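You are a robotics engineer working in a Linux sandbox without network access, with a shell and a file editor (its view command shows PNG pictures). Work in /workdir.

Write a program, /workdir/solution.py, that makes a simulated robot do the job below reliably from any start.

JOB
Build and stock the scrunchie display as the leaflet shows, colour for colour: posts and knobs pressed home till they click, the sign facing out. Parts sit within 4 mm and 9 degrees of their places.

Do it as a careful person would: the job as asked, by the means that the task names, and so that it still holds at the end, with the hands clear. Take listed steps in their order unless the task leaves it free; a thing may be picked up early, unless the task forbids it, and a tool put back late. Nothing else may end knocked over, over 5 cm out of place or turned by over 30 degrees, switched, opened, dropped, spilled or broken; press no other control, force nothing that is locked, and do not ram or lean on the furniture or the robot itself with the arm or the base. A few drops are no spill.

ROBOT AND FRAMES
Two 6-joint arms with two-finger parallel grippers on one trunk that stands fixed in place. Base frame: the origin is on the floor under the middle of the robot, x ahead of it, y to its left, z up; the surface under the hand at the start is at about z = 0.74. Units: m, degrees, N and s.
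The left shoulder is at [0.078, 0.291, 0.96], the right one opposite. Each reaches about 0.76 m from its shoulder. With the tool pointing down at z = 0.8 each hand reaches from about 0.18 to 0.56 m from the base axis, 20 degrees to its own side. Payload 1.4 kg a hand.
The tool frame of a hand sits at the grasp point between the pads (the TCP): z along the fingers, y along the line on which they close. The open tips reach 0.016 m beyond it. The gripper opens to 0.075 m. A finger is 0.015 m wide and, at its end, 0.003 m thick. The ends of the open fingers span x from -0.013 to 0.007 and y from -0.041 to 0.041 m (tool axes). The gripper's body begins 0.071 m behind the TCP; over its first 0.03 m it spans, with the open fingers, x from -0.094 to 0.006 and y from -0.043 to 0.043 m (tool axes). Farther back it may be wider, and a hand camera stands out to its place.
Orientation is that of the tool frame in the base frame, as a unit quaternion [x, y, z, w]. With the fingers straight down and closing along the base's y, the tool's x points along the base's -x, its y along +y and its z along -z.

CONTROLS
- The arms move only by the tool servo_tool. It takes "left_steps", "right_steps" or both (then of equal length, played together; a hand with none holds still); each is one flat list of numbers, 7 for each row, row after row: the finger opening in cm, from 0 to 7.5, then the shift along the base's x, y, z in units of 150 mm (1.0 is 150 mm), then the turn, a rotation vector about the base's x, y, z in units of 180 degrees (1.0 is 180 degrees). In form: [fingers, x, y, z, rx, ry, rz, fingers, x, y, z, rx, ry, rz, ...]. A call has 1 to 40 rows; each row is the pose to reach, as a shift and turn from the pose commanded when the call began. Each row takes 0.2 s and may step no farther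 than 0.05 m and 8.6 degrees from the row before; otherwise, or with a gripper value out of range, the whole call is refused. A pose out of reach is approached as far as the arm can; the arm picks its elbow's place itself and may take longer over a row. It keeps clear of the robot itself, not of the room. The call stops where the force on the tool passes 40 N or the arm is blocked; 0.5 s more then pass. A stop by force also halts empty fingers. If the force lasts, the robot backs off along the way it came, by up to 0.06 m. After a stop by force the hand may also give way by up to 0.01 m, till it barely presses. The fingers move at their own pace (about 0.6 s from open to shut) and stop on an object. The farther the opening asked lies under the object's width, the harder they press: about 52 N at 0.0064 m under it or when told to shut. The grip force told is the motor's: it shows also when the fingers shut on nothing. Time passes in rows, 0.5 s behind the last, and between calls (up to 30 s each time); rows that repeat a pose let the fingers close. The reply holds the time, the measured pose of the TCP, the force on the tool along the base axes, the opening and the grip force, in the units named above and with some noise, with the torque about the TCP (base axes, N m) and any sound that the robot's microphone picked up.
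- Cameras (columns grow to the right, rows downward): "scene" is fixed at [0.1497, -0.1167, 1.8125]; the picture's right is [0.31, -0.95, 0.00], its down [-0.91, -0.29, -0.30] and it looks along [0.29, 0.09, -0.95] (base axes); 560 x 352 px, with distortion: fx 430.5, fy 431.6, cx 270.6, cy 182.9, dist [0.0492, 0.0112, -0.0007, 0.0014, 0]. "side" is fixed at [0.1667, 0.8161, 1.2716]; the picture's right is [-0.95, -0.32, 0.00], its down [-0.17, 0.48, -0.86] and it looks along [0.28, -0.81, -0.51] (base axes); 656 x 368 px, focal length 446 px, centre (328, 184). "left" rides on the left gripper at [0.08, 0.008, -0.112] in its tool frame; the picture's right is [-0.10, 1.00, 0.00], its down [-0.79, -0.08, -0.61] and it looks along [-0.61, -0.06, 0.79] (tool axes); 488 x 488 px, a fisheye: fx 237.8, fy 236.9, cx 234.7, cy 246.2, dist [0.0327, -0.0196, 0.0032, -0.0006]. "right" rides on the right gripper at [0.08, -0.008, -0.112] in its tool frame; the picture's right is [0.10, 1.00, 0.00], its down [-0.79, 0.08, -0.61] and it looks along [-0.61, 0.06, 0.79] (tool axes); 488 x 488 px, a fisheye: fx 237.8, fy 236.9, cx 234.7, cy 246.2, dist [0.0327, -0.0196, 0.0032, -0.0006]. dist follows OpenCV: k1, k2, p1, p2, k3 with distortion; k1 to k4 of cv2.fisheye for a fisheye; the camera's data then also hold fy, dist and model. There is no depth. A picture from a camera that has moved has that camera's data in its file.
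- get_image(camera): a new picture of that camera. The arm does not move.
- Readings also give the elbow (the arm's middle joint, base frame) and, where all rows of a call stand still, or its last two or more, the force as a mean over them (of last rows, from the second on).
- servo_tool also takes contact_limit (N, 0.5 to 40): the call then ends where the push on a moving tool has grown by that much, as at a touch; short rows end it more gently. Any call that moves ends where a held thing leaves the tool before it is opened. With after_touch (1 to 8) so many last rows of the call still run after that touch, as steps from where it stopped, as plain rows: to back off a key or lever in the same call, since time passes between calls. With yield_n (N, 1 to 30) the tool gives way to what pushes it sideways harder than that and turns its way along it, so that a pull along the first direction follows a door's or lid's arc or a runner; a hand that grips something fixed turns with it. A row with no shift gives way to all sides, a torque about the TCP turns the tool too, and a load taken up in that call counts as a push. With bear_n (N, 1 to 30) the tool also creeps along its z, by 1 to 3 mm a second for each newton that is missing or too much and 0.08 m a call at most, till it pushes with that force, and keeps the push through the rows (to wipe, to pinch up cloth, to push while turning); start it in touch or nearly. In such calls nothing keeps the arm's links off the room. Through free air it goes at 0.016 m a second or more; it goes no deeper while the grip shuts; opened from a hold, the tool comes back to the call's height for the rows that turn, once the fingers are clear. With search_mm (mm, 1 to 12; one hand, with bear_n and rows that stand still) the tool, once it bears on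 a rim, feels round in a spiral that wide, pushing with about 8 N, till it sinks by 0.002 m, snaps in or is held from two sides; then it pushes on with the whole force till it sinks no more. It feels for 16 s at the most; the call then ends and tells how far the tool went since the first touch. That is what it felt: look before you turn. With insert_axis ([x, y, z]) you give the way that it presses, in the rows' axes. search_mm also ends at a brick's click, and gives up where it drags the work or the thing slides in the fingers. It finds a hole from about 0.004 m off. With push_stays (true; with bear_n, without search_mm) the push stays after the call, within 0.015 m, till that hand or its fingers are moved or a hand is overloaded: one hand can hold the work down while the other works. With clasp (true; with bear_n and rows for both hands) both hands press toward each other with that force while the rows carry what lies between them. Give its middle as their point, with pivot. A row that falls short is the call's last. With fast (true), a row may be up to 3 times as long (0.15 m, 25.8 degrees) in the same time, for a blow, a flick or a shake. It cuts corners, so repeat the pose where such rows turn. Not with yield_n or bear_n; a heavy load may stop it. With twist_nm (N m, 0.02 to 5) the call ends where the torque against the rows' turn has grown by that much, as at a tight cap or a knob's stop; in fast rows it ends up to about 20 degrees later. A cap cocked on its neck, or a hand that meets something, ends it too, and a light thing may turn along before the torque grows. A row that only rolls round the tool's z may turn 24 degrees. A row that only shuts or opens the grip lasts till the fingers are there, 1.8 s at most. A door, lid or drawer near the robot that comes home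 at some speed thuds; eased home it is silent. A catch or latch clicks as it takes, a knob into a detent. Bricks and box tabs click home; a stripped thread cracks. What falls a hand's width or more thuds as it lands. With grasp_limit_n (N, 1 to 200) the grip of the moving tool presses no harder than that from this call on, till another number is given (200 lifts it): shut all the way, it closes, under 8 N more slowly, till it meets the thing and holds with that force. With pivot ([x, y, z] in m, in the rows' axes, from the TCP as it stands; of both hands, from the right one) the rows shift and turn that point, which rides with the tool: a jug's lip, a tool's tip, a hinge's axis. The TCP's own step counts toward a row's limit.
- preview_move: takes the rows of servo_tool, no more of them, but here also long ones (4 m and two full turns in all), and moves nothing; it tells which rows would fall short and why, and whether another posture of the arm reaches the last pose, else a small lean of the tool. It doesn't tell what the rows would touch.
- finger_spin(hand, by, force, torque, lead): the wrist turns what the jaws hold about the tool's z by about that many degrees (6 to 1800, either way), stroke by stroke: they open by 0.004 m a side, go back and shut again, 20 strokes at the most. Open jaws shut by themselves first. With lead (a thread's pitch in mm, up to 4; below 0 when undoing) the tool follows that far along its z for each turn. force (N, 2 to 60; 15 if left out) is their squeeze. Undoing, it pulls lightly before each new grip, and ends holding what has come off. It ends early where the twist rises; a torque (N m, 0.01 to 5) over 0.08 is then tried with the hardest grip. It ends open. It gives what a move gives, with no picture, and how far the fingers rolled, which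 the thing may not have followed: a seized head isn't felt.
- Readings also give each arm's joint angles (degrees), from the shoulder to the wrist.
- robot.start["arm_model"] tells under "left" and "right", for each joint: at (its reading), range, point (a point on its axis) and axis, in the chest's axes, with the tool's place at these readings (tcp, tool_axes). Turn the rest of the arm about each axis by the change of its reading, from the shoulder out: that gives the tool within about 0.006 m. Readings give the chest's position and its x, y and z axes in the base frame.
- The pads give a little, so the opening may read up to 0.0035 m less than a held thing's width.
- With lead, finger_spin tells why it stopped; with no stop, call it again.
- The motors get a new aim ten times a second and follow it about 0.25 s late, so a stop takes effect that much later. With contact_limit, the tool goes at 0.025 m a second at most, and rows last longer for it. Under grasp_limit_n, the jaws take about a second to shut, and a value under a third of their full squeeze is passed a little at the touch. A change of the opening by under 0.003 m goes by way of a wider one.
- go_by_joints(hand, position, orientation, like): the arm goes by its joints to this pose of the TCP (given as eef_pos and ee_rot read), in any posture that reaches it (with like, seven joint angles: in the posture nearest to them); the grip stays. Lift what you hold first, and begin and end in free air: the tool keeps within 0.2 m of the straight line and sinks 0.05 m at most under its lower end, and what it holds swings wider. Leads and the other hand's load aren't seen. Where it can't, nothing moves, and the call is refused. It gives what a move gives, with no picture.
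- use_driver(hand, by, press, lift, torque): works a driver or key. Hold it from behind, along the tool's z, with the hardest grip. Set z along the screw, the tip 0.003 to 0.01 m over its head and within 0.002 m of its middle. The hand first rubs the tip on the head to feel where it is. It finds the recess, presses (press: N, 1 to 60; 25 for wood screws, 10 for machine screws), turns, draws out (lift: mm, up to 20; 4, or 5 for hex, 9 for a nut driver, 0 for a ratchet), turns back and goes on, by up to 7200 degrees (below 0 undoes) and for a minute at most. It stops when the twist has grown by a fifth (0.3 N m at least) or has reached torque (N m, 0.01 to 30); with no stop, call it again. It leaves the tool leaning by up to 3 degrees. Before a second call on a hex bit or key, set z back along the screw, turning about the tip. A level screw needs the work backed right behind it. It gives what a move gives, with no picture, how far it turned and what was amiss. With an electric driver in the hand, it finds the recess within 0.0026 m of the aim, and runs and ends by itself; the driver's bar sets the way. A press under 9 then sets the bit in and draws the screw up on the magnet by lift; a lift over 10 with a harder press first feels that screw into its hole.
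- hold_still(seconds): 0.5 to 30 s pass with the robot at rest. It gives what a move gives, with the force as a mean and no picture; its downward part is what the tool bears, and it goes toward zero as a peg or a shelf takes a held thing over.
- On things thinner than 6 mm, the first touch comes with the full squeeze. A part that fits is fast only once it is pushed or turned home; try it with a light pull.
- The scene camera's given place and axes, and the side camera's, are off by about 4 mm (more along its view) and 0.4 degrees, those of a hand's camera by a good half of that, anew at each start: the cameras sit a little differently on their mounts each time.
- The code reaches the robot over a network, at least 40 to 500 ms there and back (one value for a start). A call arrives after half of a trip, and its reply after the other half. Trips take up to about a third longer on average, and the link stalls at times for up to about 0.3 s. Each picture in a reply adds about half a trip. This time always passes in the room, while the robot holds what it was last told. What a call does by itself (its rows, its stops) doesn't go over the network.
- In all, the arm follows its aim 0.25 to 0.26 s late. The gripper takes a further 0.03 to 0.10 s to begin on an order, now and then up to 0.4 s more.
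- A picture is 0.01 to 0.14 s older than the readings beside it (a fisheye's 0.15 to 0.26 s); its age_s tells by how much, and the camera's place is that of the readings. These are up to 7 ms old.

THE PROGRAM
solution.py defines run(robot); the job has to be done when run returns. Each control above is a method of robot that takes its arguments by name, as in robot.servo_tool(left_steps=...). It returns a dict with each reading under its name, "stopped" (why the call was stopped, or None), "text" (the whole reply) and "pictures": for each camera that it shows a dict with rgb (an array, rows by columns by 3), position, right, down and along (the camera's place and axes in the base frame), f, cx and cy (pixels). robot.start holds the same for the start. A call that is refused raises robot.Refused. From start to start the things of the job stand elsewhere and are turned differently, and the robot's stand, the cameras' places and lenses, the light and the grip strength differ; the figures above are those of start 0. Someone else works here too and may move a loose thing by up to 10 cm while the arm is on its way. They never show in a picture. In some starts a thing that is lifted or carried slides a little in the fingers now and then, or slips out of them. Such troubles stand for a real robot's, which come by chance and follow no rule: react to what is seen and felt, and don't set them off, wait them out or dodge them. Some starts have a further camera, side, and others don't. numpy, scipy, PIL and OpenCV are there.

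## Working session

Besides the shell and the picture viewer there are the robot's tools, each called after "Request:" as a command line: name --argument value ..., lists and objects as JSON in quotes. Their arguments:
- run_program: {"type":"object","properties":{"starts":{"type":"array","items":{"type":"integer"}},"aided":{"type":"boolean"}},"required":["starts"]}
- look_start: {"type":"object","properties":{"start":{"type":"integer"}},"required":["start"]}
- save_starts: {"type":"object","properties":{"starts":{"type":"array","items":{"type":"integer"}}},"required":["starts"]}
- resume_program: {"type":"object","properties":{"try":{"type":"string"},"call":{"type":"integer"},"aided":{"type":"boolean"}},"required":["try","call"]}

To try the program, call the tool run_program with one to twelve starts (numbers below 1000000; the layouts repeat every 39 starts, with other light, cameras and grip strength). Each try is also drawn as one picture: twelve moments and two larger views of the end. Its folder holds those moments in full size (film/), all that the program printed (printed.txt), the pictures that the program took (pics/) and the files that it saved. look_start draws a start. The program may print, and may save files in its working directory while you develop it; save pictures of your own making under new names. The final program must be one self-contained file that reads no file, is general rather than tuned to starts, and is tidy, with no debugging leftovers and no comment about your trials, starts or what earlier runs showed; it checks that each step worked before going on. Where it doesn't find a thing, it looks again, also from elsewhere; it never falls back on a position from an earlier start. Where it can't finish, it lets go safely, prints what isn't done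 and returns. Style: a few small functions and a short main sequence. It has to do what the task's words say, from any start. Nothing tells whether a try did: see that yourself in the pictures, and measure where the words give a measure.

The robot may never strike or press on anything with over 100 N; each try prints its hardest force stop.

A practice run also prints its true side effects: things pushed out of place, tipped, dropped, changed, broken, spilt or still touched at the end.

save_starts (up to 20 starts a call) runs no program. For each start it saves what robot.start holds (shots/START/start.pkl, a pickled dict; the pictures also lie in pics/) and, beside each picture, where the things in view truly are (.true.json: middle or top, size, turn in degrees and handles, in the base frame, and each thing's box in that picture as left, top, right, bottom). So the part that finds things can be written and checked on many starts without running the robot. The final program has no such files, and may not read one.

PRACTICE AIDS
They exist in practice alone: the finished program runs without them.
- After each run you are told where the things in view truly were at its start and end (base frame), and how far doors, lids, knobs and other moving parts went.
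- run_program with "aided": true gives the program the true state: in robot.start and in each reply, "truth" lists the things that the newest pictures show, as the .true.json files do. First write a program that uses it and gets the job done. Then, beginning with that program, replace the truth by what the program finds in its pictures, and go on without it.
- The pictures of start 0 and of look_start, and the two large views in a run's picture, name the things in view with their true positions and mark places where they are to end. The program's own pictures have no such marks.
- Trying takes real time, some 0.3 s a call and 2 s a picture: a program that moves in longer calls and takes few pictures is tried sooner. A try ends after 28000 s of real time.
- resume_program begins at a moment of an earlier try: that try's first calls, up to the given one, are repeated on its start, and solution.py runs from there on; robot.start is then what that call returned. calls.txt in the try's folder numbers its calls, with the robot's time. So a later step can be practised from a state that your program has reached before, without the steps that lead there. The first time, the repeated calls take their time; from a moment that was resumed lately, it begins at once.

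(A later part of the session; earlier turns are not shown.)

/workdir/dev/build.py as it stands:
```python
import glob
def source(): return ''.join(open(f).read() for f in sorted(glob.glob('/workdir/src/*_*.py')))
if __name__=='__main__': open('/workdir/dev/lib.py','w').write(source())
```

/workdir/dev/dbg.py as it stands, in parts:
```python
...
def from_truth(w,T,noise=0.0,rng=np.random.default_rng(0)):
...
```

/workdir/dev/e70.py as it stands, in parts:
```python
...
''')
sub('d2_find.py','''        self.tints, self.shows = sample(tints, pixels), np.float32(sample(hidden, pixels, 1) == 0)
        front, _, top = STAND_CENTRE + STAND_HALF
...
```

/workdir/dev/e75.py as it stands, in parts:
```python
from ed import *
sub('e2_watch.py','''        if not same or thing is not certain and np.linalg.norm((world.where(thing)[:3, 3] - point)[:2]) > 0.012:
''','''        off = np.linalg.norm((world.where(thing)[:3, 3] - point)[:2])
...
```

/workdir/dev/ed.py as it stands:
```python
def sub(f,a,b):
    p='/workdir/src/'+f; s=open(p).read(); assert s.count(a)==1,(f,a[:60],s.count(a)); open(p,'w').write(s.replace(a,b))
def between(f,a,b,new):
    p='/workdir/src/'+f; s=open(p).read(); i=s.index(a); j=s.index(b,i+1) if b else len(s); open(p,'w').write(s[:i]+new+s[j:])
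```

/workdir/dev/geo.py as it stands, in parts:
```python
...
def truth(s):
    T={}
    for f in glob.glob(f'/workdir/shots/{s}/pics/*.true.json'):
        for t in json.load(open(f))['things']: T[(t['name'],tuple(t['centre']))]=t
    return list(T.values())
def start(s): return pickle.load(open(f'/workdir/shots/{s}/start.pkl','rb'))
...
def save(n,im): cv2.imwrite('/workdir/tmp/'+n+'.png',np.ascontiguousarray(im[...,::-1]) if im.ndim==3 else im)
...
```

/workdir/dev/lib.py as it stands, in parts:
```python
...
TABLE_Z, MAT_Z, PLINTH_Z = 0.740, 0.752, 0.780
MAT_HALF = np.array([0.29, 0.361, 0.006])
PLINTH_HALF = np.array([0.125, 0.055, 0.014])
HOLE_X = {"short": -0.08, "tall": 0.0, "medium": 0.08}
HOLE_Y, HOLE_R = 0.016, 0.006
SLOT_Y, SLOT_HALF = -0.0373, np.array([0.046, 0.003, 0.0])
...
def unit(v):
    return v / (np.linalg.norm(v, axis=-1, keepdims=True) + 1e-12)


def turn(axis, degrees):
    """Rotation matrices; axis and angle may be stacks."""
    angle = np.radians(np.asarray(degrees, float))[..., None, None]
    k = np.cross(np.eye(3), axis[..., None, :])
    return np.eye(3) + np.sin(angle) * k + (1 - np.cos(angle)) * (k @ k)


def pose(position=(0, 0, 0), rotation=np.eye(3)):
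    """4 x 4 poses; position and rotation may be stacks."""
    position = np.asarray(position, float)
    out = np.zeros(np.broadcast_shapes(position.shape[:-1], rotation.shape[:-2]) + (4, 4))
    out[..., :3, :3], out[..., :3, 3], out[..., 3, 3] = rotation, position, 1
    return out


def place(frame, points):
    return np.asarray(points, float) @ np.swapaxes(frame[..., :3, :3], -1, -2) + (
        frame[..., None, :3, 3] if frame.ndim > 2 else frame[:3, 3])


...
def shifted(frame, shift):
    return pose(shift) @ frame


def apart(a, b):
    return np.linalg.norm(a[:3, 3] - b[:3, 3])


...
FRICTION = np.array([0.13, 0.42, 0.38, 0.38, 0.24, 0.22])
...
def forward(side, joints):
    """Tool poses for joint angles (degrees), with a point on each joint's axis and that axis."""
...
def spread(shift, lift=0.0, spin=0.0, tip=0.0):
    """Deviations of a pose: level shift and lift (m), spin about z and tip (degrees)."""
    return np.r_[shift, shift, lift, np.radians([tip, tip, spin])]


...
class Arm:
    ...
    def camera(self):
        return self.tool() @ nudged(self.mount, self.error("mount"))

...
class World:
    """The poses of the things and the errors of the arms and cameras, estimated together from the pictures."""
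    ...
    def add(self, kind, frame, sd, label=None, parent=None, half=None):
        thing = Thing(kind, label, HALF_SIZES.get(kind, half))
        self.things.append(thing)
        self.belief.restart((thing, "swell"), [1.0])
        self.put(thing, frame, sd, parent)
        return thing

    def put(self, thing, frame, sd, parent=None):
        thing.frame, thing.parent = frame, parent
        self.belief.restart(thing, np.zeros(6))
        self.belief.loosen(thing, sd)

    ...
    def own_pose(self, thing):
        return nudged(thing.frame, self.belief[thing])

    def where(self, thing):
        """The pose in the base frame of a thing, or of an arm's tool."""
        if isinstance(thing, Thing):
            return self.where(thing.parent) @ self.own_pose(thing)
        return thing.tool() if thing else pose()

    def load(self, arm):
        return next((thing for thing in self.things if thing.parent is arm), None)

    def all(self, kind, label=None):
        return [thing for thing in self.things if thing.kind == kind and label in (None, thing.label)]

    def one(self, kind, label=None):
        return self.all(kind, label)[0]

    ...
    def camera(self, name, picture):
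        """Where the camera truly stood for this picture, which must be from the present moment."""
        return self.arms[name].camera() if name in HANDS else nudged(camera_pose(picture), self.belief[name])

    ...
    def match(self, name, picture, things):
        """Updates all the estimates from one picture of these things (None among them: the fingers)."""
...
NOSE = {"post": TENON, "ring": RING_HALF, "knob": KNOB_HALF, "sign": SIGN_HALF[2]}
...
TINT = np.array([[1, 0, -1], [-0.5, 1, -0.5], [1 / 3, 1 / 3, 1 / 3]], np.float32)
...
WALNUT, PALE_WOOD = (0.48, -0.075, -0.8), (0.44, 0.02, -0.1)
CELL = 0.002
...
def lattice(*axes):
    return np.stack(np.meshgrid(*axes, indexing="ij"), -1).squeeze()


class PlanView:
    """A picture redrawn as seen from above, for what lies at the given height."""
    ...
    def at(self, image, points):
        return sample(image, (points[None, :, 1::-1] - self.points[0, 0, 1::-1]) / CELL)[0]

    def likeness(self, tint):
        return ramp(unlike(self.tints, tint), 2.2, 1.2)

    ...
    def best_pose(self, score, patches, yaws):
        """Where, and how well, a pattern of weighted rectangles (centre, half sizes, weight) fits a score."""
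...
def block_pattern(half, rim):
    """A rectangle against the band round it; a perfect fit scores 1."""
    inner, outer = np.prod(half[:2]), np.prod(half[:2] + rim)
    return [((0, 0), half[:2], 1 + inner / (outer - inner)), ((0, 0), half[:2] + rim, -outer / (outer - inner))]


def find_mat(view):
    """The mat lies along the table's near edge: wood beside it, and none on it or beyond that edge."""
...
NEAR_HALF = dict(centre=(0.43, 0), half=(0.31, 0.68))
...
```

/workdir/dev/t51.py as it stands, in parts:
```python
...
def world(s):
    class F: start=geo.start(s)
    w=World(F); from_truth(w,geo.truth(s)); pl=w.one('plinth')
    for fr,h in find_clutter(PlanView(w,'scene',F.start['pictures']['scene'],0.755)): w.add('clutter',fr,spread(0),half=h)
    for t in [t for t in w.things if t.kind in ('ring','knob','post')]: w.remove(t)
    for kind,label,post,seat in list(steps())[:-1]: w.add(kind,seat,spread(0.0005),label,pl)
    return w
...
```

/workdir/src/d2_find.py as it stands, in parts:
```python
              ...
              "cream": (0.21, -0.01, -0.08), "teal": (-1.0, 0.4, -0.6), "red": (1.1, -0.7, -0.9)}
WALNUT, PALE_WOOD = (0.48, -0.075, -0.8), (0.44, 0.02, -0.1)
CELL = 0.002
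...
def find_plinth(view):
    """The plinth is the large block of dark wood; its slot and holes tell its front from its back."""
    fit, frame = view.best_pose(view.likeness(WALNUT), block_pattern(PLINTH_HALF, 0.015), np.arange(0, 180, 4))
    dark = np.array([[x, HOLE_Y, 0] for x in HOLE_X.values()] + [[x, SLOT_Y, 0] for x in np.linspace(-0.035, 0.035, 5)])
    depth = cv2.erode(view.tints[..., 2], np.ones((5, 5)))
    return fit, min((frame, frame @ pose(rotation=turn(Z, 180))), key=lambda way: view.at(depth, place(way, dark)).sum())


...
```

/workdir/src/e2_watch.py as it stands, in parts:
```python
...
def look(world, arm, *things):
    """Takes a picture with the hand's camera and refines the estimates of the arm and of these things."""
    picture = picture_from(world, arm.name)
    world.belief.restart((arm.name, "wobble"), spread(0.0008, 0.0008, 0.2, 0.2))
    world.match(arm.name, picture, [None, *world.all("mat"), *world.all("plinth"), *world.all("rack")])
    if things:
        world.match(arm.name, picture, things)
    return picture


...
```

View /workdir/tmp/a.png

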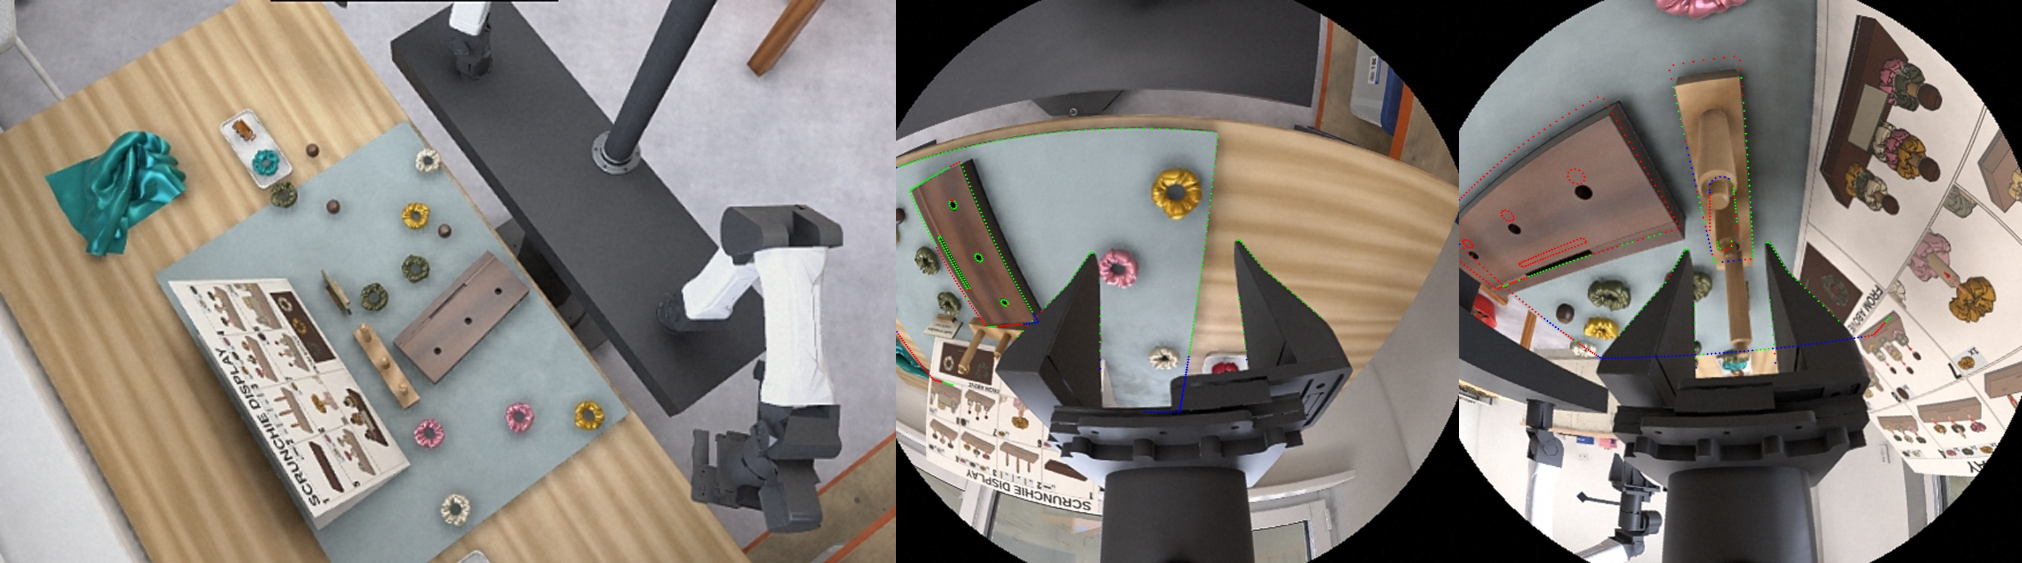

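```bash
cd /workdir/dev; export OMP_NUM_THREADS=1 OPENBLAS_NUM_THREADS=1; cat t74.py | head -40; ls ../shots | tr '\n' ' '; ls ../shots/0 ../shots/0/pics; cat geo.py | head -40; cat ../src/b_vision.py | sed -n 1,181p | grep -n "def \|^[A-Z_]* =" 
```

```text
from dbg import *
from multiprocessing import Pool
import lib
A=pickle.load(open('/workdir/tmp/views.pkl','rb'))
def knobs_b(view,mode):
    soft = cv2.GaussianBlur(view.tints, (0, 0), 1.0)
    inside = view.around(soft, 0.007).mean(0)
    outside = view.around(soft, 0.02)
    rim = np.sort(outside[..., 2] - inside[..., 2] + abs(outside[..., 0] - inside[..., 0]), 0)[1:6].mean(0)
    if mode==0: wood=view.likeness(WALNUT)
    if mode==1: wood=np.maximum(view.likeness(WALNUT),ramp(view.tints[...,2],-0.9,-1.3)*ramp(view.tints[...,1],0.05,-0.03))
    if mode==2: wood=ramp(view.tints[...,2],-0.25,-0.6)*ramp(view.tints[...,1],0.06,-0.01)*ramp(view.tints[...,0],0.05,0.2)
    score = ramp(rim, 0.1, 0.7) * view.around(wood, 0.0095).mean(0)
    score *= ramp(view.around(view.bare, 0.022).mean(0), 0.3, 0.7)
    return [(sure, view.points[cell], "knob", None) for sure, cell in view.peaks(score, 0.1, KNOB_R)]
def job(i):
    v,T,taken,tag=A[i]; free=lambda p:all(distance_to(p,*s)>g for *s,g in taken)
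    R=[r for r in find_rings(v) if free(r[1])]; out=[]
    def cls(p):
        c=[(np.linalg.norm((p-t[2])[:2]),t[0]) for t in T]; d,k=min(c); return k if d<0.03 else 'none'
    for mode in range(3):
        K=[k for k in knobs_b(v,mode) if free(k[1])]; third=tag.startswith('shot')
        for s,p,_,_ in K:
            c=cls(p)
            if c=='none' and third: c,third='knob',False
            out.append((mode,c,float(s),tag,p[:2].round(3)))
        for t in T:
            if t[0]=='knob' and v.at(cv2.erode(v.shows,np.ones((13,13)))*v.on_table,t[2][None])[0]>0.99 and not any(np.linalg.norm((k[1]-t[2])[:2])<0.03 for k in K): out.append((mode,'knob',0.,tag,t[2][:2].round(3)))
    for s,p,_,l in R: out.append((9,cls(p),float(s),tag+l,p[:2].round(3)))
    return out
with Pool(2) as p: O=sum(p.map(job,range(len(A))),[])
for mode in (0,1,2,9):
    for c in ('knob','ring','none'):
        x=sorted([o for o in O if o[0]==mode and o[1]==c],key=lambda o:o[2],reverse=(c=='knob')==(mode==9) if c!='none' else True)
        if mode!=9 and c=='ring': x=sorted(x,key=lambda o:-o[2])
        if mode==9 and c=='ring': x=sorted(x,key=lambda o:o[2])
        print(mode,c,len(x),' '.join(f"{o[2]:.2f}@{o[3].replace('start','')}" for o in x[:12]))
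0 1 10 107 11 117 12 13 14 15 16 17 18 19 2 20 21 22 23 24 25 26 27 28 29 3 30 31 32 33 34 35 36 37 38 39 4 5 6 7 8 9 ../shots/0:
pics
start.pkl

../shots/0/pics:
000_left.json
000_left.png
000_left.true.json
000_right.json
000_right.png
000_right.true.json
000_scene.json
000_scene.png
000_scene.true.json
000_side.json
000_side.png
000_side.true.json
import numpy as np, cv2, json, glob, pickle
from scipy.spatial.transform import Rotation as Rot
np.set_printoptions(precision=4,suppress=True,linewidth=170)
def camR(p): return np.array([p['right'],p['down'],p['along']],float).T
def proj_cam(p,X):
    X=np.asarray(X,float); x,y,z=X[...,0],X[...,1],X[...,2]
    fy=p.get('fy',p['f']); d=p.get('dist')
    if p.get('model')=='fisheye':
        r=np.hypot(x,y)+1e-12; t=np.arctan2(r,z); t2=t*t
        s=t*(1+t2*(d[0]+t2*(d[1]+t2*(d[2]+t2*d[3]))))/r
        u,v=x*s,y*s
    else:
        u,v=x/z,y/z
        if d is not None:
            r2=u*u+v*v; k=1+r2*(d[0]+r2*(d[1]+r2*d[4]))
            u,v=u*k+2*d[2]*u*v+d[3]*(r2+2*u*u), v*k+d[2]*(r2+2*v*v)+2*d[3]*u*v
    return np.stack([p['f']*u+p['cx'],fy*v+p['cy']],-1)
def proj(p,X): return proj_cam(p,(np.asarray(X,float)-p['position'])@camR(p))
def truth(s):
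    T={}
    for f in glob.glob(f'/workdir/shots/{s}/pics/*.true.json'):
        for t in json.load(open(f))['things']: T[(t['name'],tuple(t['centre']))]=t
    return list(T.values())
def start(s): return pickle.load(open(f'/workdir/shots/{s}/start.pkl','rb'))
def warp(p,o,ex,ey,w,h):
    g=np.asarray(o)+np.arange(w)[None,:,None]*np.asarray(ex)+np.arange(h)[:,None,None]*np.asarray(ey)
    uv=proj(p,g).astype(np.float32)
    return cv2.remap(p['rgb'],uv[...,0],uv[...,1],cv2.INTER_CUBIC)
def save(n,im): cv2.imwrite('/workdir/tmp/'+n+'.png',np.ascontiguousarray(im[...,::-1]) if im.ndim==3 else im)
def loadpic(f):
    p=json.load(open(f[:-4]+'.json'))
    for k in('position','right','down','along'): p[k]=np.array(p[k])
    p['rgb']=cv2.imread(f)[...,::-1].copy(); return p
def grid(ims,n):
    ims=list(ims)
    while len(ims)%n: ims.append(np.zeros_like(ims[0]))
    return np.vstack([np.hstack(ims[i:i+n]) for i in range(0,len(ims),n)])
COL=dict(pink=(255,0,255),gold=(255,160,0),cream=(130,130,130),green=(0,160,0),teal=(0,200,220),red=(255,0,0),knob=(0,0,0),plinth=(140,70,20),table=(200,200,0),none=(0,0,255))
def scatter(pts,xr,yr,size=(600,420)):
    im=np.full((size[1],size[0],3),255,np.uint8); f=lambda x,y:(int((x-xr[0])/(xr[1]-xr[0])*size[0]),int((yr[1]-y)/(yr[1]-yr[0])*size[1]))
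7:FINGER_FRONT = np.array([[0.0076, 0.0018, 0.0121], [0.0076, 0.0064, -0.0141], [0.0076, 0.0204, -0.0477]])
8:FINGER_BACK = np.array([[-0.0179, 0, 0], [-0.038, 0, -0.032]])
9:FINGER_ROOT = np.array([[0.007, 0.027, -0.062], [0.007, -0.002, -0.062], [-0.005, 0, 0.016]])
12:def edge(points, along, outward, cue, slack=0.0):
18:def line(a, b, outward, cue, step, slack=0.0):
23:def spokes(count):
27:def rectangle(centre, half, step, cue_for):
33:def mat_outline(eye):
39:def block_outline(half, eye):
44:def plinth_outline(eye, open_holes, open_slot):
52:def rod_outline(low, high, radius, eye, step):
57:def rim_outline(height, radius, eye, end):
64:def post_outline(length, eye, free_tenon):
74:def ring_outline(eye):
82:def knob_outline(eye):
90:def sign_outline(eye, sunk):
102:def finger_outline(opening):
114:def find_edges(picture, hidden, pixels, normals, cues, reach):
132:def settle(jacobian, covariance, distance, strength, floor, step, narrowing):
150:    def __init__(self):
153:    def __getitem__(self, name):
156:    def restart(self, name, sd):
164:    def loosen(self, name, sd):
169:    def forget(self, name):
174:    def gain(self, rows, information):
179:def spread(shift, lift=0.0, spin=0.0, tip=0.0):
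```

Request:
save_starts --starts '[1000,1001,1002,1003,1004,1005,1006,1007,1008,1009,1010,1011,1012,1013,1014,1015,1016,1017,1018,1019]'

```text
shots/1000: start.pkl, pics/000_scene.true.json, pics/000_right.true.json, pics/000_left.true.json, pics/000_side.true.json
shots/1001: start.pkl, pics/000_scene.true.json, pics/000_right.true.json, pics/000_left.true.json, pics/000_side.true.json
shots/1002: start.pkl, pics/000_scene.true.json, pics/000_right.true.json, pics/000_left.true.json, pics/000_side.true.json
shots/1003: start.pkl, pics/000_scene.true.json, pics/000_right.true.json, pics/000_left.true.json, pics/000_side.true.json
shots/1004: start.pkl, pics/000_scene.true.json, pics/000_right.true.json, pics/000_left.true.json, pics/000_side.true.json
shots/1005: start.pkl, pics/000_scene.true.json, pics/000_right.true.json, pics/000_left.true.json, pics/000_side.true.json
shots/1006: start.pkl, pics/000_scene.true.json, pics/000_right.true.json, pics/000_left.true.json, pics/000_side.true.json
shots/1007: start.pkl, pics/000_scene.true.json, pics/000_right.true.json, pics/000_left.true.json, pics/000_side.true.json
shots/1008: start.pkl, pics/000_scene.true.json, pics/000_right.true.json, pics/000_left.true.json, pics/000_side.true.json
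shots/1009: start.pkl, pics/000_scene.true.json, pics/000_right.true.json, pics/000_left.true.json, pics/000_side.true.json
shots/1010: start.pkl, pics/000_scene.true.json, pics/000_right.true.json, pics/000_left.true.json, pics/000_side.true.json
shots/1011: start.pkl, pics/000_scene.true.json, pics/000_right.true.json, pics/000_left.true.json, pics/000_side.true.json
shots/1012: start.pkl, pics/000_scene.true.json, pics/000_right.true.json, pics/000_left.true.json, pics/000_side.true.json
shots/1013: start.pkl, pics/000_scene.true.json, pics/000_right.true.json, pics/000_left.true.json, pics/000_side.true.json
shots/1014: start.pkl, pics/000_scene.true.json, pics/000_right.true.json, pics/000_left.true.json, pics/000_side.true.json
shots/1015: start.pkl, pics/000_scene.true.json, pics/000_right.true.json, pics/000_left.true.json, pics/000_side.true.json
shots/1016: start.pkl, pics/000_scene.true.json, pics/000_right.true.json, pics/000_left.true.json, pics/000_side.true.json
shots/1017: start.pkl, pics/000_scene.true.json, pics/000_right.true.json, pics/000_left.true.json, pics/000_side.true.json
shots/1018: start.pkl, pics/000_scene.true.json, pics/000_right.true.json, pics/000_left.true.json, pics/000_side.true.json
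shots/1019: start.pkl, pics/000_scene.true.json, pics/000_right.true.json, pics/000_left.true.json, pics/000_side.true.json
```

Request:
save_starts --starts '[1020,1021,1022,1023,1024,1025,1026,1027,1028,1029,1030,1031,1032,1033,1034,1035,1036,1037,1038,156]'

```text
shots/1020: start.pkl, pics/000_scene.true.json, pics/000_right.true.json, pics/000_left.true.json, pics/000_side.true.json
shots/1021: start.pkl, pics/000_scene.true.json, pics/000_right.true.json, pics/000_left.true.json, pics/000_side.true.json
shots/1022: start.pkl, pics/000_scene.true.json, pics/000_right.true.json, pics/000_left.true.json, pics/000_side.true.json
shots/1023: start.pkl, pics/000_scene.true.json, pics/000_right.true.json, pics/000_left.true.json, pics/000_side.true.json
shots/1024: start.pkl, pics/000_scene.true.json, pics/000_right.true.json, pics/000_left.true.json, pics/000_side.true.json
shots/1025: start.pkl, pics/000_scene.true.json, pics/000_right.true.json, pics/000_left.true.json, pics/000_side.true.json
shots/1026: start.pkl, pics/000_scene.true.json, pics/000_right.true.json, pics/000_left.true.json, pics/000_side.true.json
shots/1027: start.pkl, pics/000_scene.true.json, pics/000_right.true.json, pics/000_left.true.json, pics/000_side.true.json
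shots/1028: start.pkl, pics/000_scene.true.json, pics/000_right.true.json, pics/000_left.true.json, pics/000_side.true.json
shots/1029: start.pkl, pics/000_scene.true.json, pics/000_right.true.json, pics/000_left.true.json, pics/000_side.true.json
shots/1030: start.pkl, pics/000_scene.true.json, pics/000_right.true.json, pics/000_left.true.json, pics/000_side.true.json
shots/1031: start.pkl, pics/000_scene.true.json, pics/000_right.true.json, pics/000_left.true.json, pics/000_side.true.json
shots/1032: start.pkl, pics/000_scene.true.json, pics/000_right.true.json, pics/000_left.true.json, pics/000_side.true.json
shots/1033: start.pkl, pics/000_scene.true.json, pics/000_right.true.json, pics/000_left.true.json, pics/000_side.true.json
shots/1034: start.pkl, pics/000_scene.true.json, pics/000_right.true.json, pics/000_left.true.json, pics/000_side.true.json
shots/1035: start.pkl, pics/000_scene.true.json, pics/000_right.true.json, pics/000_left.true.json, pics/000_side.true.json
shots/1036: start.pkl, pics/000_scene.true.json, pics/000_right.true.json, pics/000_left.true.json, pics/000_side.true.json
shots/1037: start.pkl, pics/000_scene.true.json, pics/000_right.true.json, pics/000_left.true.json, pics/000_side.true.json
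shots/1038: start.pkl, pics/000_scene.true.json, pics/000_right.true.json, pics/000_left.true.json, pics/000_side.true.json
shots/156: start.pkl, pics/000_scene.true.json, pics/000_right.true.json, pics/000_left.true.json, pics/000_side.true.json
```

```bash
cd /workdir/dev; cat dbg.py | head -60; grep -l "views.pkl" *.py; cat ../shots/0/pics/000_scene.true.json | head -c 600
```

```text
from lib import *
import geo, pickle, glob, json
def from_truth(w,T,noise=0.0,rng=np.random.default_rng(0)):
    g=lambda n:[t for t in T if t['name']==n]
    sp=np.array(g('short post')[0]['centre']); u=unit((sp-g('name sign')[0]['centre'])*[1,1,0]); R=np.array([[u[1],-u[0],0],u,Z]).T
    nz=lambda:rng.normal(size=3)*[noise,noise,0]
    mat=w.add('mat',pose(sp*[1,1,0]+R@[-0.025,-0.039,0.746]+nz(),R),spread(max(noise,0.001),0,0.5))
    t=g('display plinth')[0]; w.add('plinth',pose(t['centre']+nz(),turn(Z,t['yaw'])),spread(max(noise,0.001),0,1.5))
    rack=w.add('rack',w.where(mat)@RACK_ON_MAT,spread(max(noise,0.001),0,1.5))
    for x,l in zip(RACK_SEATS,('medium','short','tall')): w.add('post',pose([x,0,0.01]),spread(0.001),l,rack)
    w.add('sign',SIGN_BY_RACK,spread(0.002,0,1),None,rack); w.add('holder',shifted(SIGN_BY_RACK,-0.018*Z),spread(0),None,rack)
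    for t in T:
        c=np.array(t['centre'])+nz(); n=t['name']; s=spread(max(noise,0.001))
        if 'scrunchie' in n: w.add('ring',resting_pose(w,'ring',c),s,n.split()[0])
        if n=='post knob': w.add('knob',resting_pose(w,'knob',c),s)
def overlay(w,name,pic,things,z=2):
    im=cv2.resize(pic['rgb'],None,fx=z,fy=z,interpolation=cv2.INTER_CUBIC)
    for t,mask in zip(things,w.masks(name,pic,things)):
        px,n,cues,floor,_=w.edge_terms(name,pic,t); d,s,clear=find_edges(pic,mask,px,n,cues,4)
        ok=(s*np.exp(-0.5*(d/floor[:,None])**2)).sum(1)>0.15
        for u,o,c in zip(px,ok,clear):
            if abs(u).max()<2000: cv2.circle(im,(int((u[0]+.5)*z*8-4),int((u[1]+.5)*z*8-4)),9,(0,255,0) if o else (255,0,0) if c else (0,0,255),-1,cv2.LINE_AA,3)
    return im
def fmt(tw): return str(np.round(tw[:3]*1000,1))+str(np.round(np.degrees(tw[3:]),1))
t21.py
t22.py
t23.py
t25.py
t27.py
t28.py
t29.py
t73.py
t74.py
{"time_s": 0.0, "things": [{"name": "display plinth", "centre": [0.35, 0.074, 0.766], "size": [0.25, 0.11, 0.028], "yaw": 10.0, "tilt": 0, "foot_top_z": [0.752, 0.78], "box": [187, 165, 250, 271]}, {"name": "pink sample scrunchie", "centre": [0.372, 0.283, 0.762], "size": [0.055, 0.052, 0.02], "yaw": 12.0, "tilt": 0, "foot_top_z": [0.752, 0.771]}, {"name": "green sample scrunchie", "centre": [0.367, -0.054, 0.762], "size": [0.055, 0.052, 0.02], "yaw": -12.0, "tilt": 0, "foot_top_z": [0.752, 0.771], "box": [260, 216, 275, 238]}, {"name": "green sample scrunchie", "centre": [0.463, -0.052, 0.762
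```

```bash
cd /workdir/dev; export OMP_NUM_THREADS=1 OPENBLAS_NUM_THREADS=1; cat t73.py | head -30; cat > t81.py <<'E'
from dbg import *
from multiprocessing import Pool
import os
class R:
    def __init__(s,st): s.start=st
def job(s):
    st=geo.start(s); T=geo.truth(s); w=World(R(st)); pic=st['pictures']['scene']
    mat=w.add("mat", pose([0.6, 0, MAT_Z - MAT_HALF[2]]), spread(0))
    fit,frame=find_mat(PlanView(w,'scene',pic,MAT_Z,**NEAR_HALF))
    w2=World(R(st)); from_truth(w2,T); tm=w2.where(w2.one('mat')); tp=w2.where(w2.one('plinth'))
    w.put(mat,tm,spread(0))
    v=PlanView(w,'scene',pic,PLINTH_Z,**NEAR_HALF)
    g=place(tp,lattice(np.linspace(-.11,.11,23),np.linspace(-.045,.045,10),[0]).reshape(-1,3)); ok=v.at(v.shows,g)>0.99
    t=v.at(v.tints,g)[ok]
    return s,fit,apart(shifted(frame,-MAT_HALF*Z),tm),ok.mean(),np.median(t,0) if ok.sum()>10 else np.zeros(3),v,tp
with Pool(2) as p: O=p.map(job,sorted(map(int,os.listdir('../shots'))))
pickle.dump(O,open('../tmp/plinths.pkl','wb'))
for o in sorted(O,key=lambda o:-o[4][2]):
    if o[3]>0.15: print(o[0],f"{o[1]:.2f} {o[2]:.3f} vis {o[3]:.2f}",o[4].round(2),end=' | ')
E
python t81.py
```

```text
# cache plan views with the true loose parts
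from dbg import *
import re,os
from multiprocessing import Pool
def slim(w,v,T,tag):
    taken=[(*t.solid(w.where(t)),0.01) for t in w.things if t.kind in ("rack","holder","clutter","plinth") or t.kind=="sign" and not t.held]
    return v,T,taken,tag
def from_shot(s):
    class F: start=geo.start(s)
    w=World(F); T=geo.truth(s); from_truth(w,T); pic=F.start['pictures']['scene']
    w.match('scene',pic,[w.one('mat'),w.one('plinth')])
    for fr,h in find_clutter(PlanView(w,'scene',pic,0.75)): w.add('clutter',fr,spread(0),half=h)
    return [slim(w,PlanView(w,'scene',pic,MAT_Z+0.009,**NEAR_HALF),[(t.kind,t.label,w.where(t)[:3,3]) for t in loose_parts(w)],f'shot{s}')]
def from_run(r):
    out=[]; L=open(f'/workdir/runs/{r}/trace.txt').read().split('\n'); calls=sorted({int(l.split()[0]) for l in L if ' sightings' in l})
    for c in calls:
        f=glob.glob(f'/workdir/runs/{r}/snap/{c:03d}_*.pkl')
        if not f: continue
        w,name,pic,_=pickle.load(open(f[0],'rb'))
        if name=='scene' or not w.all('rack'): continue
        w.match(name,pic,[None,w.one('mat'),w.one('plinth'),w.one('rack')])
        P=[t for t in loose_parts(w)]; tool=w.arms[name].tool()
        if not P or min(apart(w.where(t),tool) for t in P)>0.08: continue
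        out.append(slim(w,PlanView(w,name,pic,MAT_Z+0.009,centre=tool[:2,3],half=(0.14,0.14)),[(t.kind,t.label,w.where(t)[:3,3]) for t in P],f'{r}:{c}'))
    return out
def extra():
    out=[]
    D='/workdir/runs/034_start107/'; w,name,pic,_=pickle.load(open(D+'snap/571_right.pkl','rb')); w.remove(w.load(w.arms['right']))
    def go(w,D,n,T):
        f=glob.glob(D+f'pics/{n:03d}_*.png')[0]; name=f.split('_')[-1][:-4]; p=geo.loadpic(f)
1020 1.18 0.005 vis 0.88 [ 0.26 -0.06 -0.24] | 156 1.43 0.005 vis 0.93 [ 0.27 -0.07 -0.32] | 1037 1.76 0.009 vis 0.97 [ 0.29 -0.06 -0.35] | 1011 0.56 0.014 vis 0.80 [ 0.28 -0.09 -0.39] | 1029 1.29 0.010 vis 0.88 [ 0.28 -0.07 -0.4 ] | 9 1.83 0.013 vis 1.00 [ 0.33 -0.06 -0.41] | 12 1.73 0.013 vis 1.00 [ 0.34 -0.07 -0.41] | 7 0.90 0.014 vis 1.00 [ 0.25 -0.08 -0.41] | 31 0.93 0.023 vis 1.00 [ 0.32 -0.1  -0.43] | 107 1.58 0.009 vis 0.49 [ 0.24 -0.09 -0.43] | 1023 1.20 0.005 vis 1.00 [ 0.32 -0.07 -0.43] | 1028 1.79 0.009 vis 1.00 [ 0.32 -0.07 -0.43] | 1038 1.81 0.006 vis 1.00 [ 0.31 -0.07 -0.43] | 1015 1.65 0.002 vis 0.90 [ 0.33 -0.09 -0.46] | 37 1.50 0.012 vis 0.50 [ 0.32 -0.09 -0.47] | 34 1.51 0.001 vis 0.46 [ 0.26 -0.09 -0.48] | 1005 1.56 0.001 vis 0.60 [ 0.34 -0.08 -0.48] | 32 1.74 0.012 vis 1.00 [ 0.3  -0.07 -0.49] | 1012 1.22 0.004 vis 0.68 [ 0.34 -0.08 -0.49] | 1032 0.61 0.013 vis 0.70 [ 0.33 -0.09 -0.49] | 15 1.79 0.002 vis 1.00 [ 0.31 -0.07 -0.49] | 11 1.90 0.009 vis 1.00 [ 0.35 -0.07 -0.5 ] | 1001 1.44 0.007 vis 0.60 [ 0.31 -0.07 -0.52] | 1009 1.30 0.023 vis 0.64 [ 0.33 -0.08 -0.53] | 25 1.55 0.017 vis 0.53 [ 0.32 -0.09 -0.54] | 8 1.88 0.011 vis 1.00 [ 0.34 -0.07 -0.54] | 5 0.82 0.017 vis 1.00 [ 0.37 -0.09 -0.54] | 30 1.15 0.014 vis 0.91 [ 0.32 -0.08 -0.54] | 1030 0.75 0.008 vis 1.00 [ 0.33 -0.09 -0.55] | 1013 0.91 0.010 vis 1.00 [ 0.31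 -0.09 -0.56] | 4 1.53 0.023 vis 0.60 [ 0.4  -0.08 -0.56] | 1003 1.56 0.003 vis 0.95 [ 0.38 -0.07 -0.57] | 1017 1.47 0.008 vis 0.85 [ 0.39 -0.09 -0.57] | 19 1.48 0.007 vis 0.56 [ 0.32 -0.07 -0.58] | 1027 1.48 0.013 vis 1.00 [ 0.4  -0.08 -0.58] | 20 1.56 0.009 vis 0.67 [ 0.35 -0.08 -0.58] | 1004 1.43 0.010 vis 0.29 [ 0.36 -0.09 -0.59] | 3 1.46 0.005 vis 0.53 [ 0.36 -0.07 -0.59] | 1034 1.77 0.012 vis 1.00 [ 0.33 -0.07 -0.59] | 1008 1.08 0.001 vis 1.00 [ 0.41 -0.08 -0.6 ] | 38 1.03 0.006 vis 1.00 [ 0.39 -0.09 -0.6 ] | 1019 0.92 0.011 vis 1.00 [ 0.43 -0.09 -0.6 ] | 26 1.70 0.004 vis 0.89 [ 0.49 -0.08 -0.63] | 6 1.65 0.009 vis 1.00 [ 0.43 -0.08 -0.63] | 1022 1.27 0.008 vis 1.00 [ 0.44 -0.08 -0.64] | 29 1.55 0.008 vis 0.46 [ 0.39 -0.08 -0.64] | 1 1.58 0.024 vis 0.96 [ 0.37 -0.09 -0.64] | 1021 1.56 0.005 vis 1.00 [ 0.5  -0.09 -0.65] | 17 1.69 0.005 vis 1.00 [ 0.46 -0.09 -0.67] | 1033 1.81 0.006 vis 0.98 [ 0.48 -0.08 -0.67] | 1007 1.36 0.006 vis 0.42 [ 0.44 -0.08 -0.68] | 1035 1.13 0.008 vis 1.00 [ 0.44 -0.09 -0.68] | 28 1.51 0.015 vis 1.00 [ 0.53 -0.09 -0.68] | 1000 1.01 0.017 vis 1.00 [ 0.44 -0.08 -0.7 ] | 33 0.69 0.196 vis 1.00 [ 0.58 -0.09 -0.7 ] | 1010 1.54 0.016 vis 1.00 [ 0.41 -0.08 -0.71] | 24 1.89 0.004 vis 1.00 [ 0.5  -0.09 -0.72] | 27 1.40 0.005 vis 0.86 [ 0.58 -0.08 -0.73] | 1031 1.25 0.016 vis 1.00 [ 0.52 -0.08 -0.75] | 1024 1.49 0.009 vis 0.37 [ 0.55 -0.09 -0.76] | 23 0.82 0.005 vis 0.50 [ 0.57 -0.08 -0.76] | 21 0.90 0.077 vis 1.00 [ 0.57 -0.09 -0.76] | 22 1.45 0.024 vis 0.57 [ 0.53 -0.09 -0.77] | 1016 1.10 0.002 vis 0.69 [ 0.39 -0.09 -0.78] | 39 1.60 0.004 vis 0.77 [ 0.43 -0.09 -0.8 ] | 1018 0.80 0.009 vis 1.00 [ 0.54 -0.09 -0.8 ] | 18 1.40 0.013 vis 0.75 [ 0.43 -0.09 -0.81] | 1036 1.62 0.006 vis 0.70 [ 0.57 -0.08 -0.82] | 35 1.40 0.008 vis 1.00 [ 0.54 -0.09 -0.82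] | 14 1.86 0.005 vis 1.00 [ 0.53 -0.09 -0.84] | 1025 1.51 0.001 vis 1.00 [ 0.59 -0.08 -0.85] | 16 0.86 0.011 vis 1.00 [ 0.59 -0.08 -0.86] | 1026 1.53 0.009 vis 0.93 [ 0.46 -0.09 -0.86] | 0 0.59 0.184 vis 1.00 [ 0.59 -0.09 -0.88] | 10 1.29 0.012 vis 0.52 [ 0.58 -0.09 -0.88] | 1002 1.30 0.007 vis 1.00 [ 0.39 -0.08 -0.88] | 2 0.66 0.001 vis 0.90 [ 0.56 -0.08 -0.89] | 1006 0.88 0.009 vis 1.00 [ 0.59 -0.09 -0.9 ] | 117 1.77 0.007 vis 1.00 [ 0.42 -0.08 -0.9 ] | 13 0.85 0.010 vis 0.28 [ 0.58 -0.09 -0.92] | 36 1.04 0.024 vis 0.59 [ 0.49 -0.07 -1.04] | 
```

```bash
cd /workdir/dev; export OMP_NUM_THREADS=1 OPENBLAS_NUM_THREADS=1; cat > t82.py <<'E'
from dbg import *
from multiprocessing import Pool
O=pickle.load(open('../tmp/plinths.pkl','rb'))
def fp(view,score):
    fit, frame = view.best_pose(score, block_pattern(PLINTH_HALF, 0.015), np.arange(0, 180, 4))
    dark = np.array([[x, HOLE_Y, 0] for x in HOLE_X.values()] + [[x, SLOT_Y, 0] for x in np.linspace(-0.035, 0.035, 5)])
    depth = cv2.erode(view.tints[..., 2], np.ones((5, 5)))
    d=[view.at(depth, place(way, dark)).sum() for way in (frame, frame @ pose(rotation=turn(Z, 180)))]
    return fit, (frame, frame @ pose(rotation=turn(Z, 180)))[np.argmin(d)],abs(d[0]-d[1])
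def job(i):
    s,_,_,vis,t,v,tp=O[i]; out=[]
    for score in (v.likeness(WALNUT),np.maximum(v.likeness(WALNUT),v.likeness((0.3,-0.08,-0.42)))):
        f,fr,m=fp(v,score); out.append((f,np.linalg.norm((fr-tp)[:2,3])*1000,np.degrees(np.arccos(np.clip(fr[:3,0]@tp[:3,0],-1,1))),m))
    return s,vis,np.array(out)
with Pool(2) as p: R=p.map(job,[i for i,o in enumerate(O) if o[3]>0.75])
print(len(R))
for k in (0,1):
    print('fit',[(r[0],round(r[2][k,0],2)) for r in sorted(R,key=lambda r:r[2][k,0])[:8]])
    print('dist',[(r[0],round(r[2][k,1])) for r in sorted(R,key=lambda r:-r[2][k,1])[:8]])
    print('ang',[(r[0],round(r[2][k,2])) for r in sorted(R,key=lambda r:-r[2][k,2])[:8]])
    print('margin',[(r[0],round(r[2][k,3],2)) for r in sorted(R,key=lambda r:r[2][k,3])[:8]])
E
python t82.py | sed 's/np.float64//g'
```

```text
56
fit [(1020, (0.25)), (156, (0.35)), (1011, (0.41)), (39, (0.46)), (1037, (0.47)), (1029, (0.55)), (27, (0.55)), (7, (0.56))]
dist [(1020, 286), (1029, 67), (30, 55), (1, 33), (156, 31), (1010, 14), (1035, 13), (1034, 13)]
ang [(1020, 14), (11, 2), (117, 2), (1025, 2), (1033, 2), (0, 2), (5, 2), (6, 2)]
margin [(1029, (0.66)), (156, (2.15)), (1, (2.8)), (30, (2.92)), (1020, (3.14)), (1008, (3.79)), (15, (3.95)), (1003, (3.97))]
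fit [(39, (0.45)), (27, (0.56)), (30, (0.58)), (1029, (0.61)), (26, (0.62)), (1020, (0.63)), (1017, (0.67)), (1011, (0.68))]
dist [(1029, 67), (30, 51), (1, 14), (1010, 14), (31, 13), (26, 13), (1034, 13), (28, 13)]
ang [(32, 5), (26, 4), (11, 2), (117, 2), (1025, 2), (1033, 2), (0, 2), (5, 2)]
margin [(1029, (0.66)), (30, (2.85)), (32, (2.96)), (1003, (3.9)), (15, (3.95)), (1008, (4.04)), (39, (4.2)), (9, (4.62))]
```

```bash
cd /workdir/dev; export OMP_NUM_THREADS=1 OPENBLAS_NUM_THREADS=1; cat > t83.py <<'E'
from dbg import *
O={o[0]:o for o in pickle.load(open('../tmp/plinths.pkl','rb'))}
ims=[]
for s in (1029,30,39,27,26,1020):
    _,_,_,vis,t,v,tp=O[s]
    sc=np.maximum(v.likeness(WALNUT),v.likeness((0.3,-0.08,-0.42)))
    rgb=np.clip(np.exp(v.tints@np.linalg.inv(TINT.T))*150,0,255).astype(np.uint8)*(0.5+0.5*v.shows[...,None])
    c=int((tp[1,3]-v.points[0,0,1])/CELL)
    ims.append(np.vstack([rgb[:,c-150:c+150],np.dstack([sc[:,c-150:c+150]*255]*3)]).astype(np.uint8))
geo.save('a',np.hstack(ims))
E
python t83.py
```

```text
(no output)
```

View /workdir/tmp/a.png

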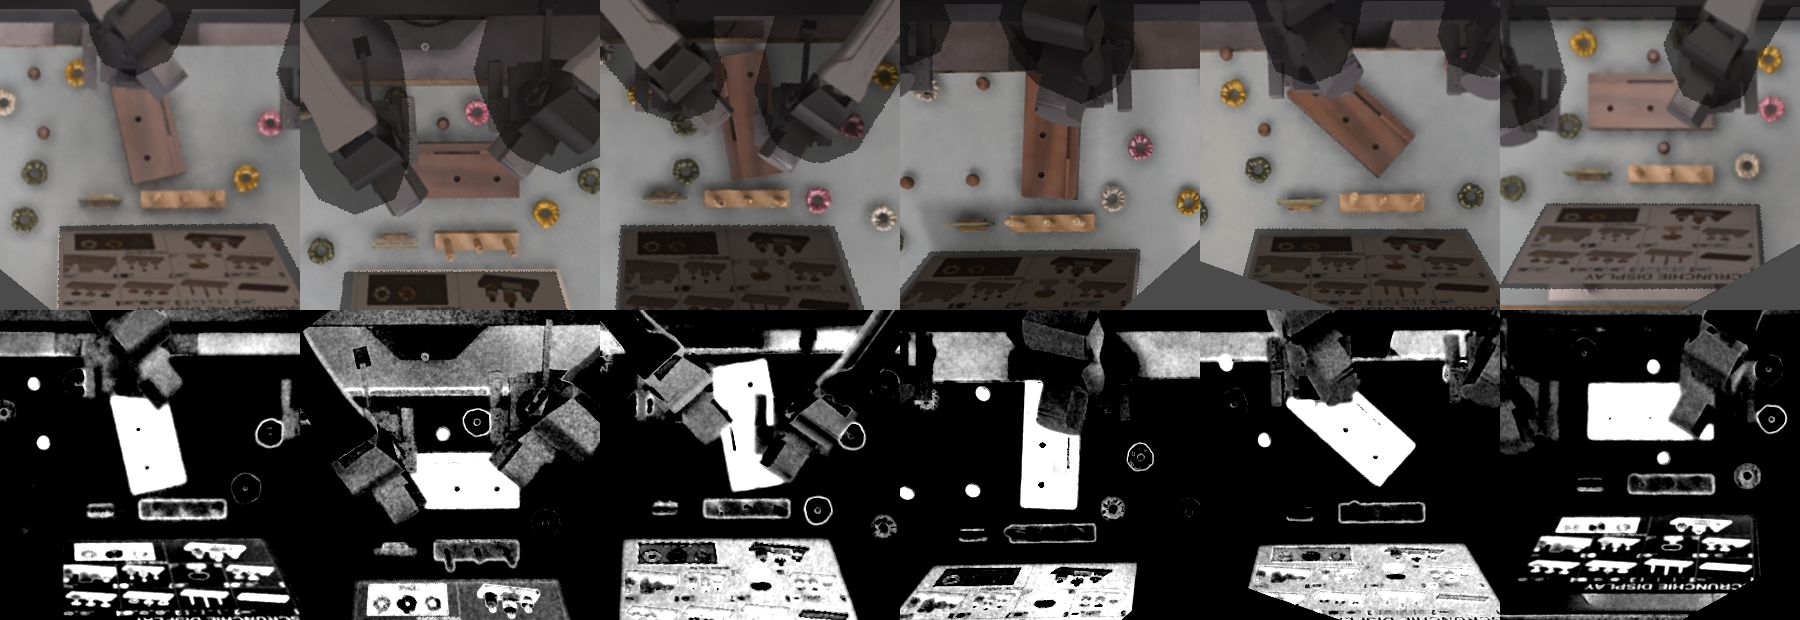

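```bash
cd /workdir/dev; export OMP_NUM_THREADS=1 OPENBLAS_NUM_THREADS=1; python - <<'E'
from ed import *
sub('d2_find.py','''WALNUT, PALE_WOOD = (0.48, -0.075, -0.8), (0.44, 0.02, -0.1)''','''WALNUT, WALNUT_SHEEN, PALE_WOOD = (0.48, -0.075, -0.8), (0.3, -0.08, -0.42), (0.44, 0.02, -0.1)''')
sub('d2_find.py','''    fit, frame = view.best_pose(view.likeness(WALNUT), block_pattern''','''    wood = np.maximum(view.likeness(WALNUT), view.likeness(WALNUT_SHEEN)) * view.on_table
    fit, frame = view.best_pose(wood, block_pattern''')
sub('e2_watch.py','''    world.match(arm.name, picture, [None, *world.all("mat"), *world.all("plinth"), *world.all("rack")])
''','''    if world.all("plinth"):
        world.match(arm.name, picture, [None, *map(world.one, ("mat", "plinth", "rack"))])
''')
E
python build.py; cat > t84.py <<'E'
from dbg import *
K=np.array([80,80,80,10,10,10.])
w,name,pic,_=pickle.load(open('../runs/041_start146/snap/108_left.pkl','rb')); arm=w.arms['left']; part=w.load(arm)
nose=(w.own_pose(part)@pose(-NOSE['post']*Z))[:3,3]; print(arm.joints,nose)
tool,pts,ax=forward(1,arm.joints); p=place(tool,nose); J=np.cross(ax,p-pts).T
away=unit((p-arm.camera()[:3,3])*[1,1,0]); B=np.array([away,np.cross(Z,away),Z]); print(B@J)
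C=B@J@np.diag(1/K)@J.T@B.T*1000; print('mm/N',C); print('N/mm',np.linalg.inv(C))
print('friction mm',(B@J*np.radians(FRICTION)*1000).round(1))
for mu in (0.2,0.3,0.4,0.5,0.6):
    d=C@[-mu,0,1]; print(mu,'slide per mm',d[0]/d[2],'mm per N',d[2])
E
python t84.py; grep -E "^ *(111|112|113) " ../runs/041_start146/trace.txt | grep -v text| cut -c1-200
```

```text
[ 20.4243   8.9953 140.8752 -15.3237  89.8298  -0.2475] [ 0.0378 -0.0005  0.042 ]
[[ 0.038  -0.1765 -0.4359 -0.255  -0.0207  0.0083]
 [-0.3781 -0.0181 -0.0447 -0.0261  0.2073 -0.0813]
 [ 0.     -0.36   -0.3188 -0.1438 -0.0005  0.0003]]
mm/N [[9.3331 0.274  6.1998]
 [0.274  6.8431 0.6222]
 [6.1998 0.6222 4.9593]]
N/mm [[ 0.6472  0.0482 -0.8151]
 [ 0.0482  0.1514 -0.0793]
 [-0.8151 -0.0793  1.2306]]
friction mm [[ 0.1 -1.3 -2.9 -1.7 -0.1  0. ]
 [-0.9 -0.1 -0.3 -0.2  0.9 -0.3]
 [ 0.  -2.6 -2.1 -1.  -0.   0. ]]
0.2 slide per mm 1.165015267686738 mm per N 3.7193899397308643
0.3 slide per mm 1.0969276934888494 mm per N 3.099412372933294
0.4 slide per mm 0.9947898038917459 mm per N 2.4794348061357243
0.5 slide per mm 0.8245425768701476 mm per N 1.8594572393381545
0.6 slide per mm 0.48398281645050356 mm per N 1.2394796725405848
111 feel_forward [ 7.7 -1.8  0.4] rot [-0.5 -1.7  0.1] pass 0
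112   servo left {'contact_limit': 17} stopped  heard None w 0.0141 F [-3.5, 1.7, 10.7] []
113 bear_down [ 58.2 -22.1   1.5] rot [ -5.  -13.7  -0.3] pass 0
```

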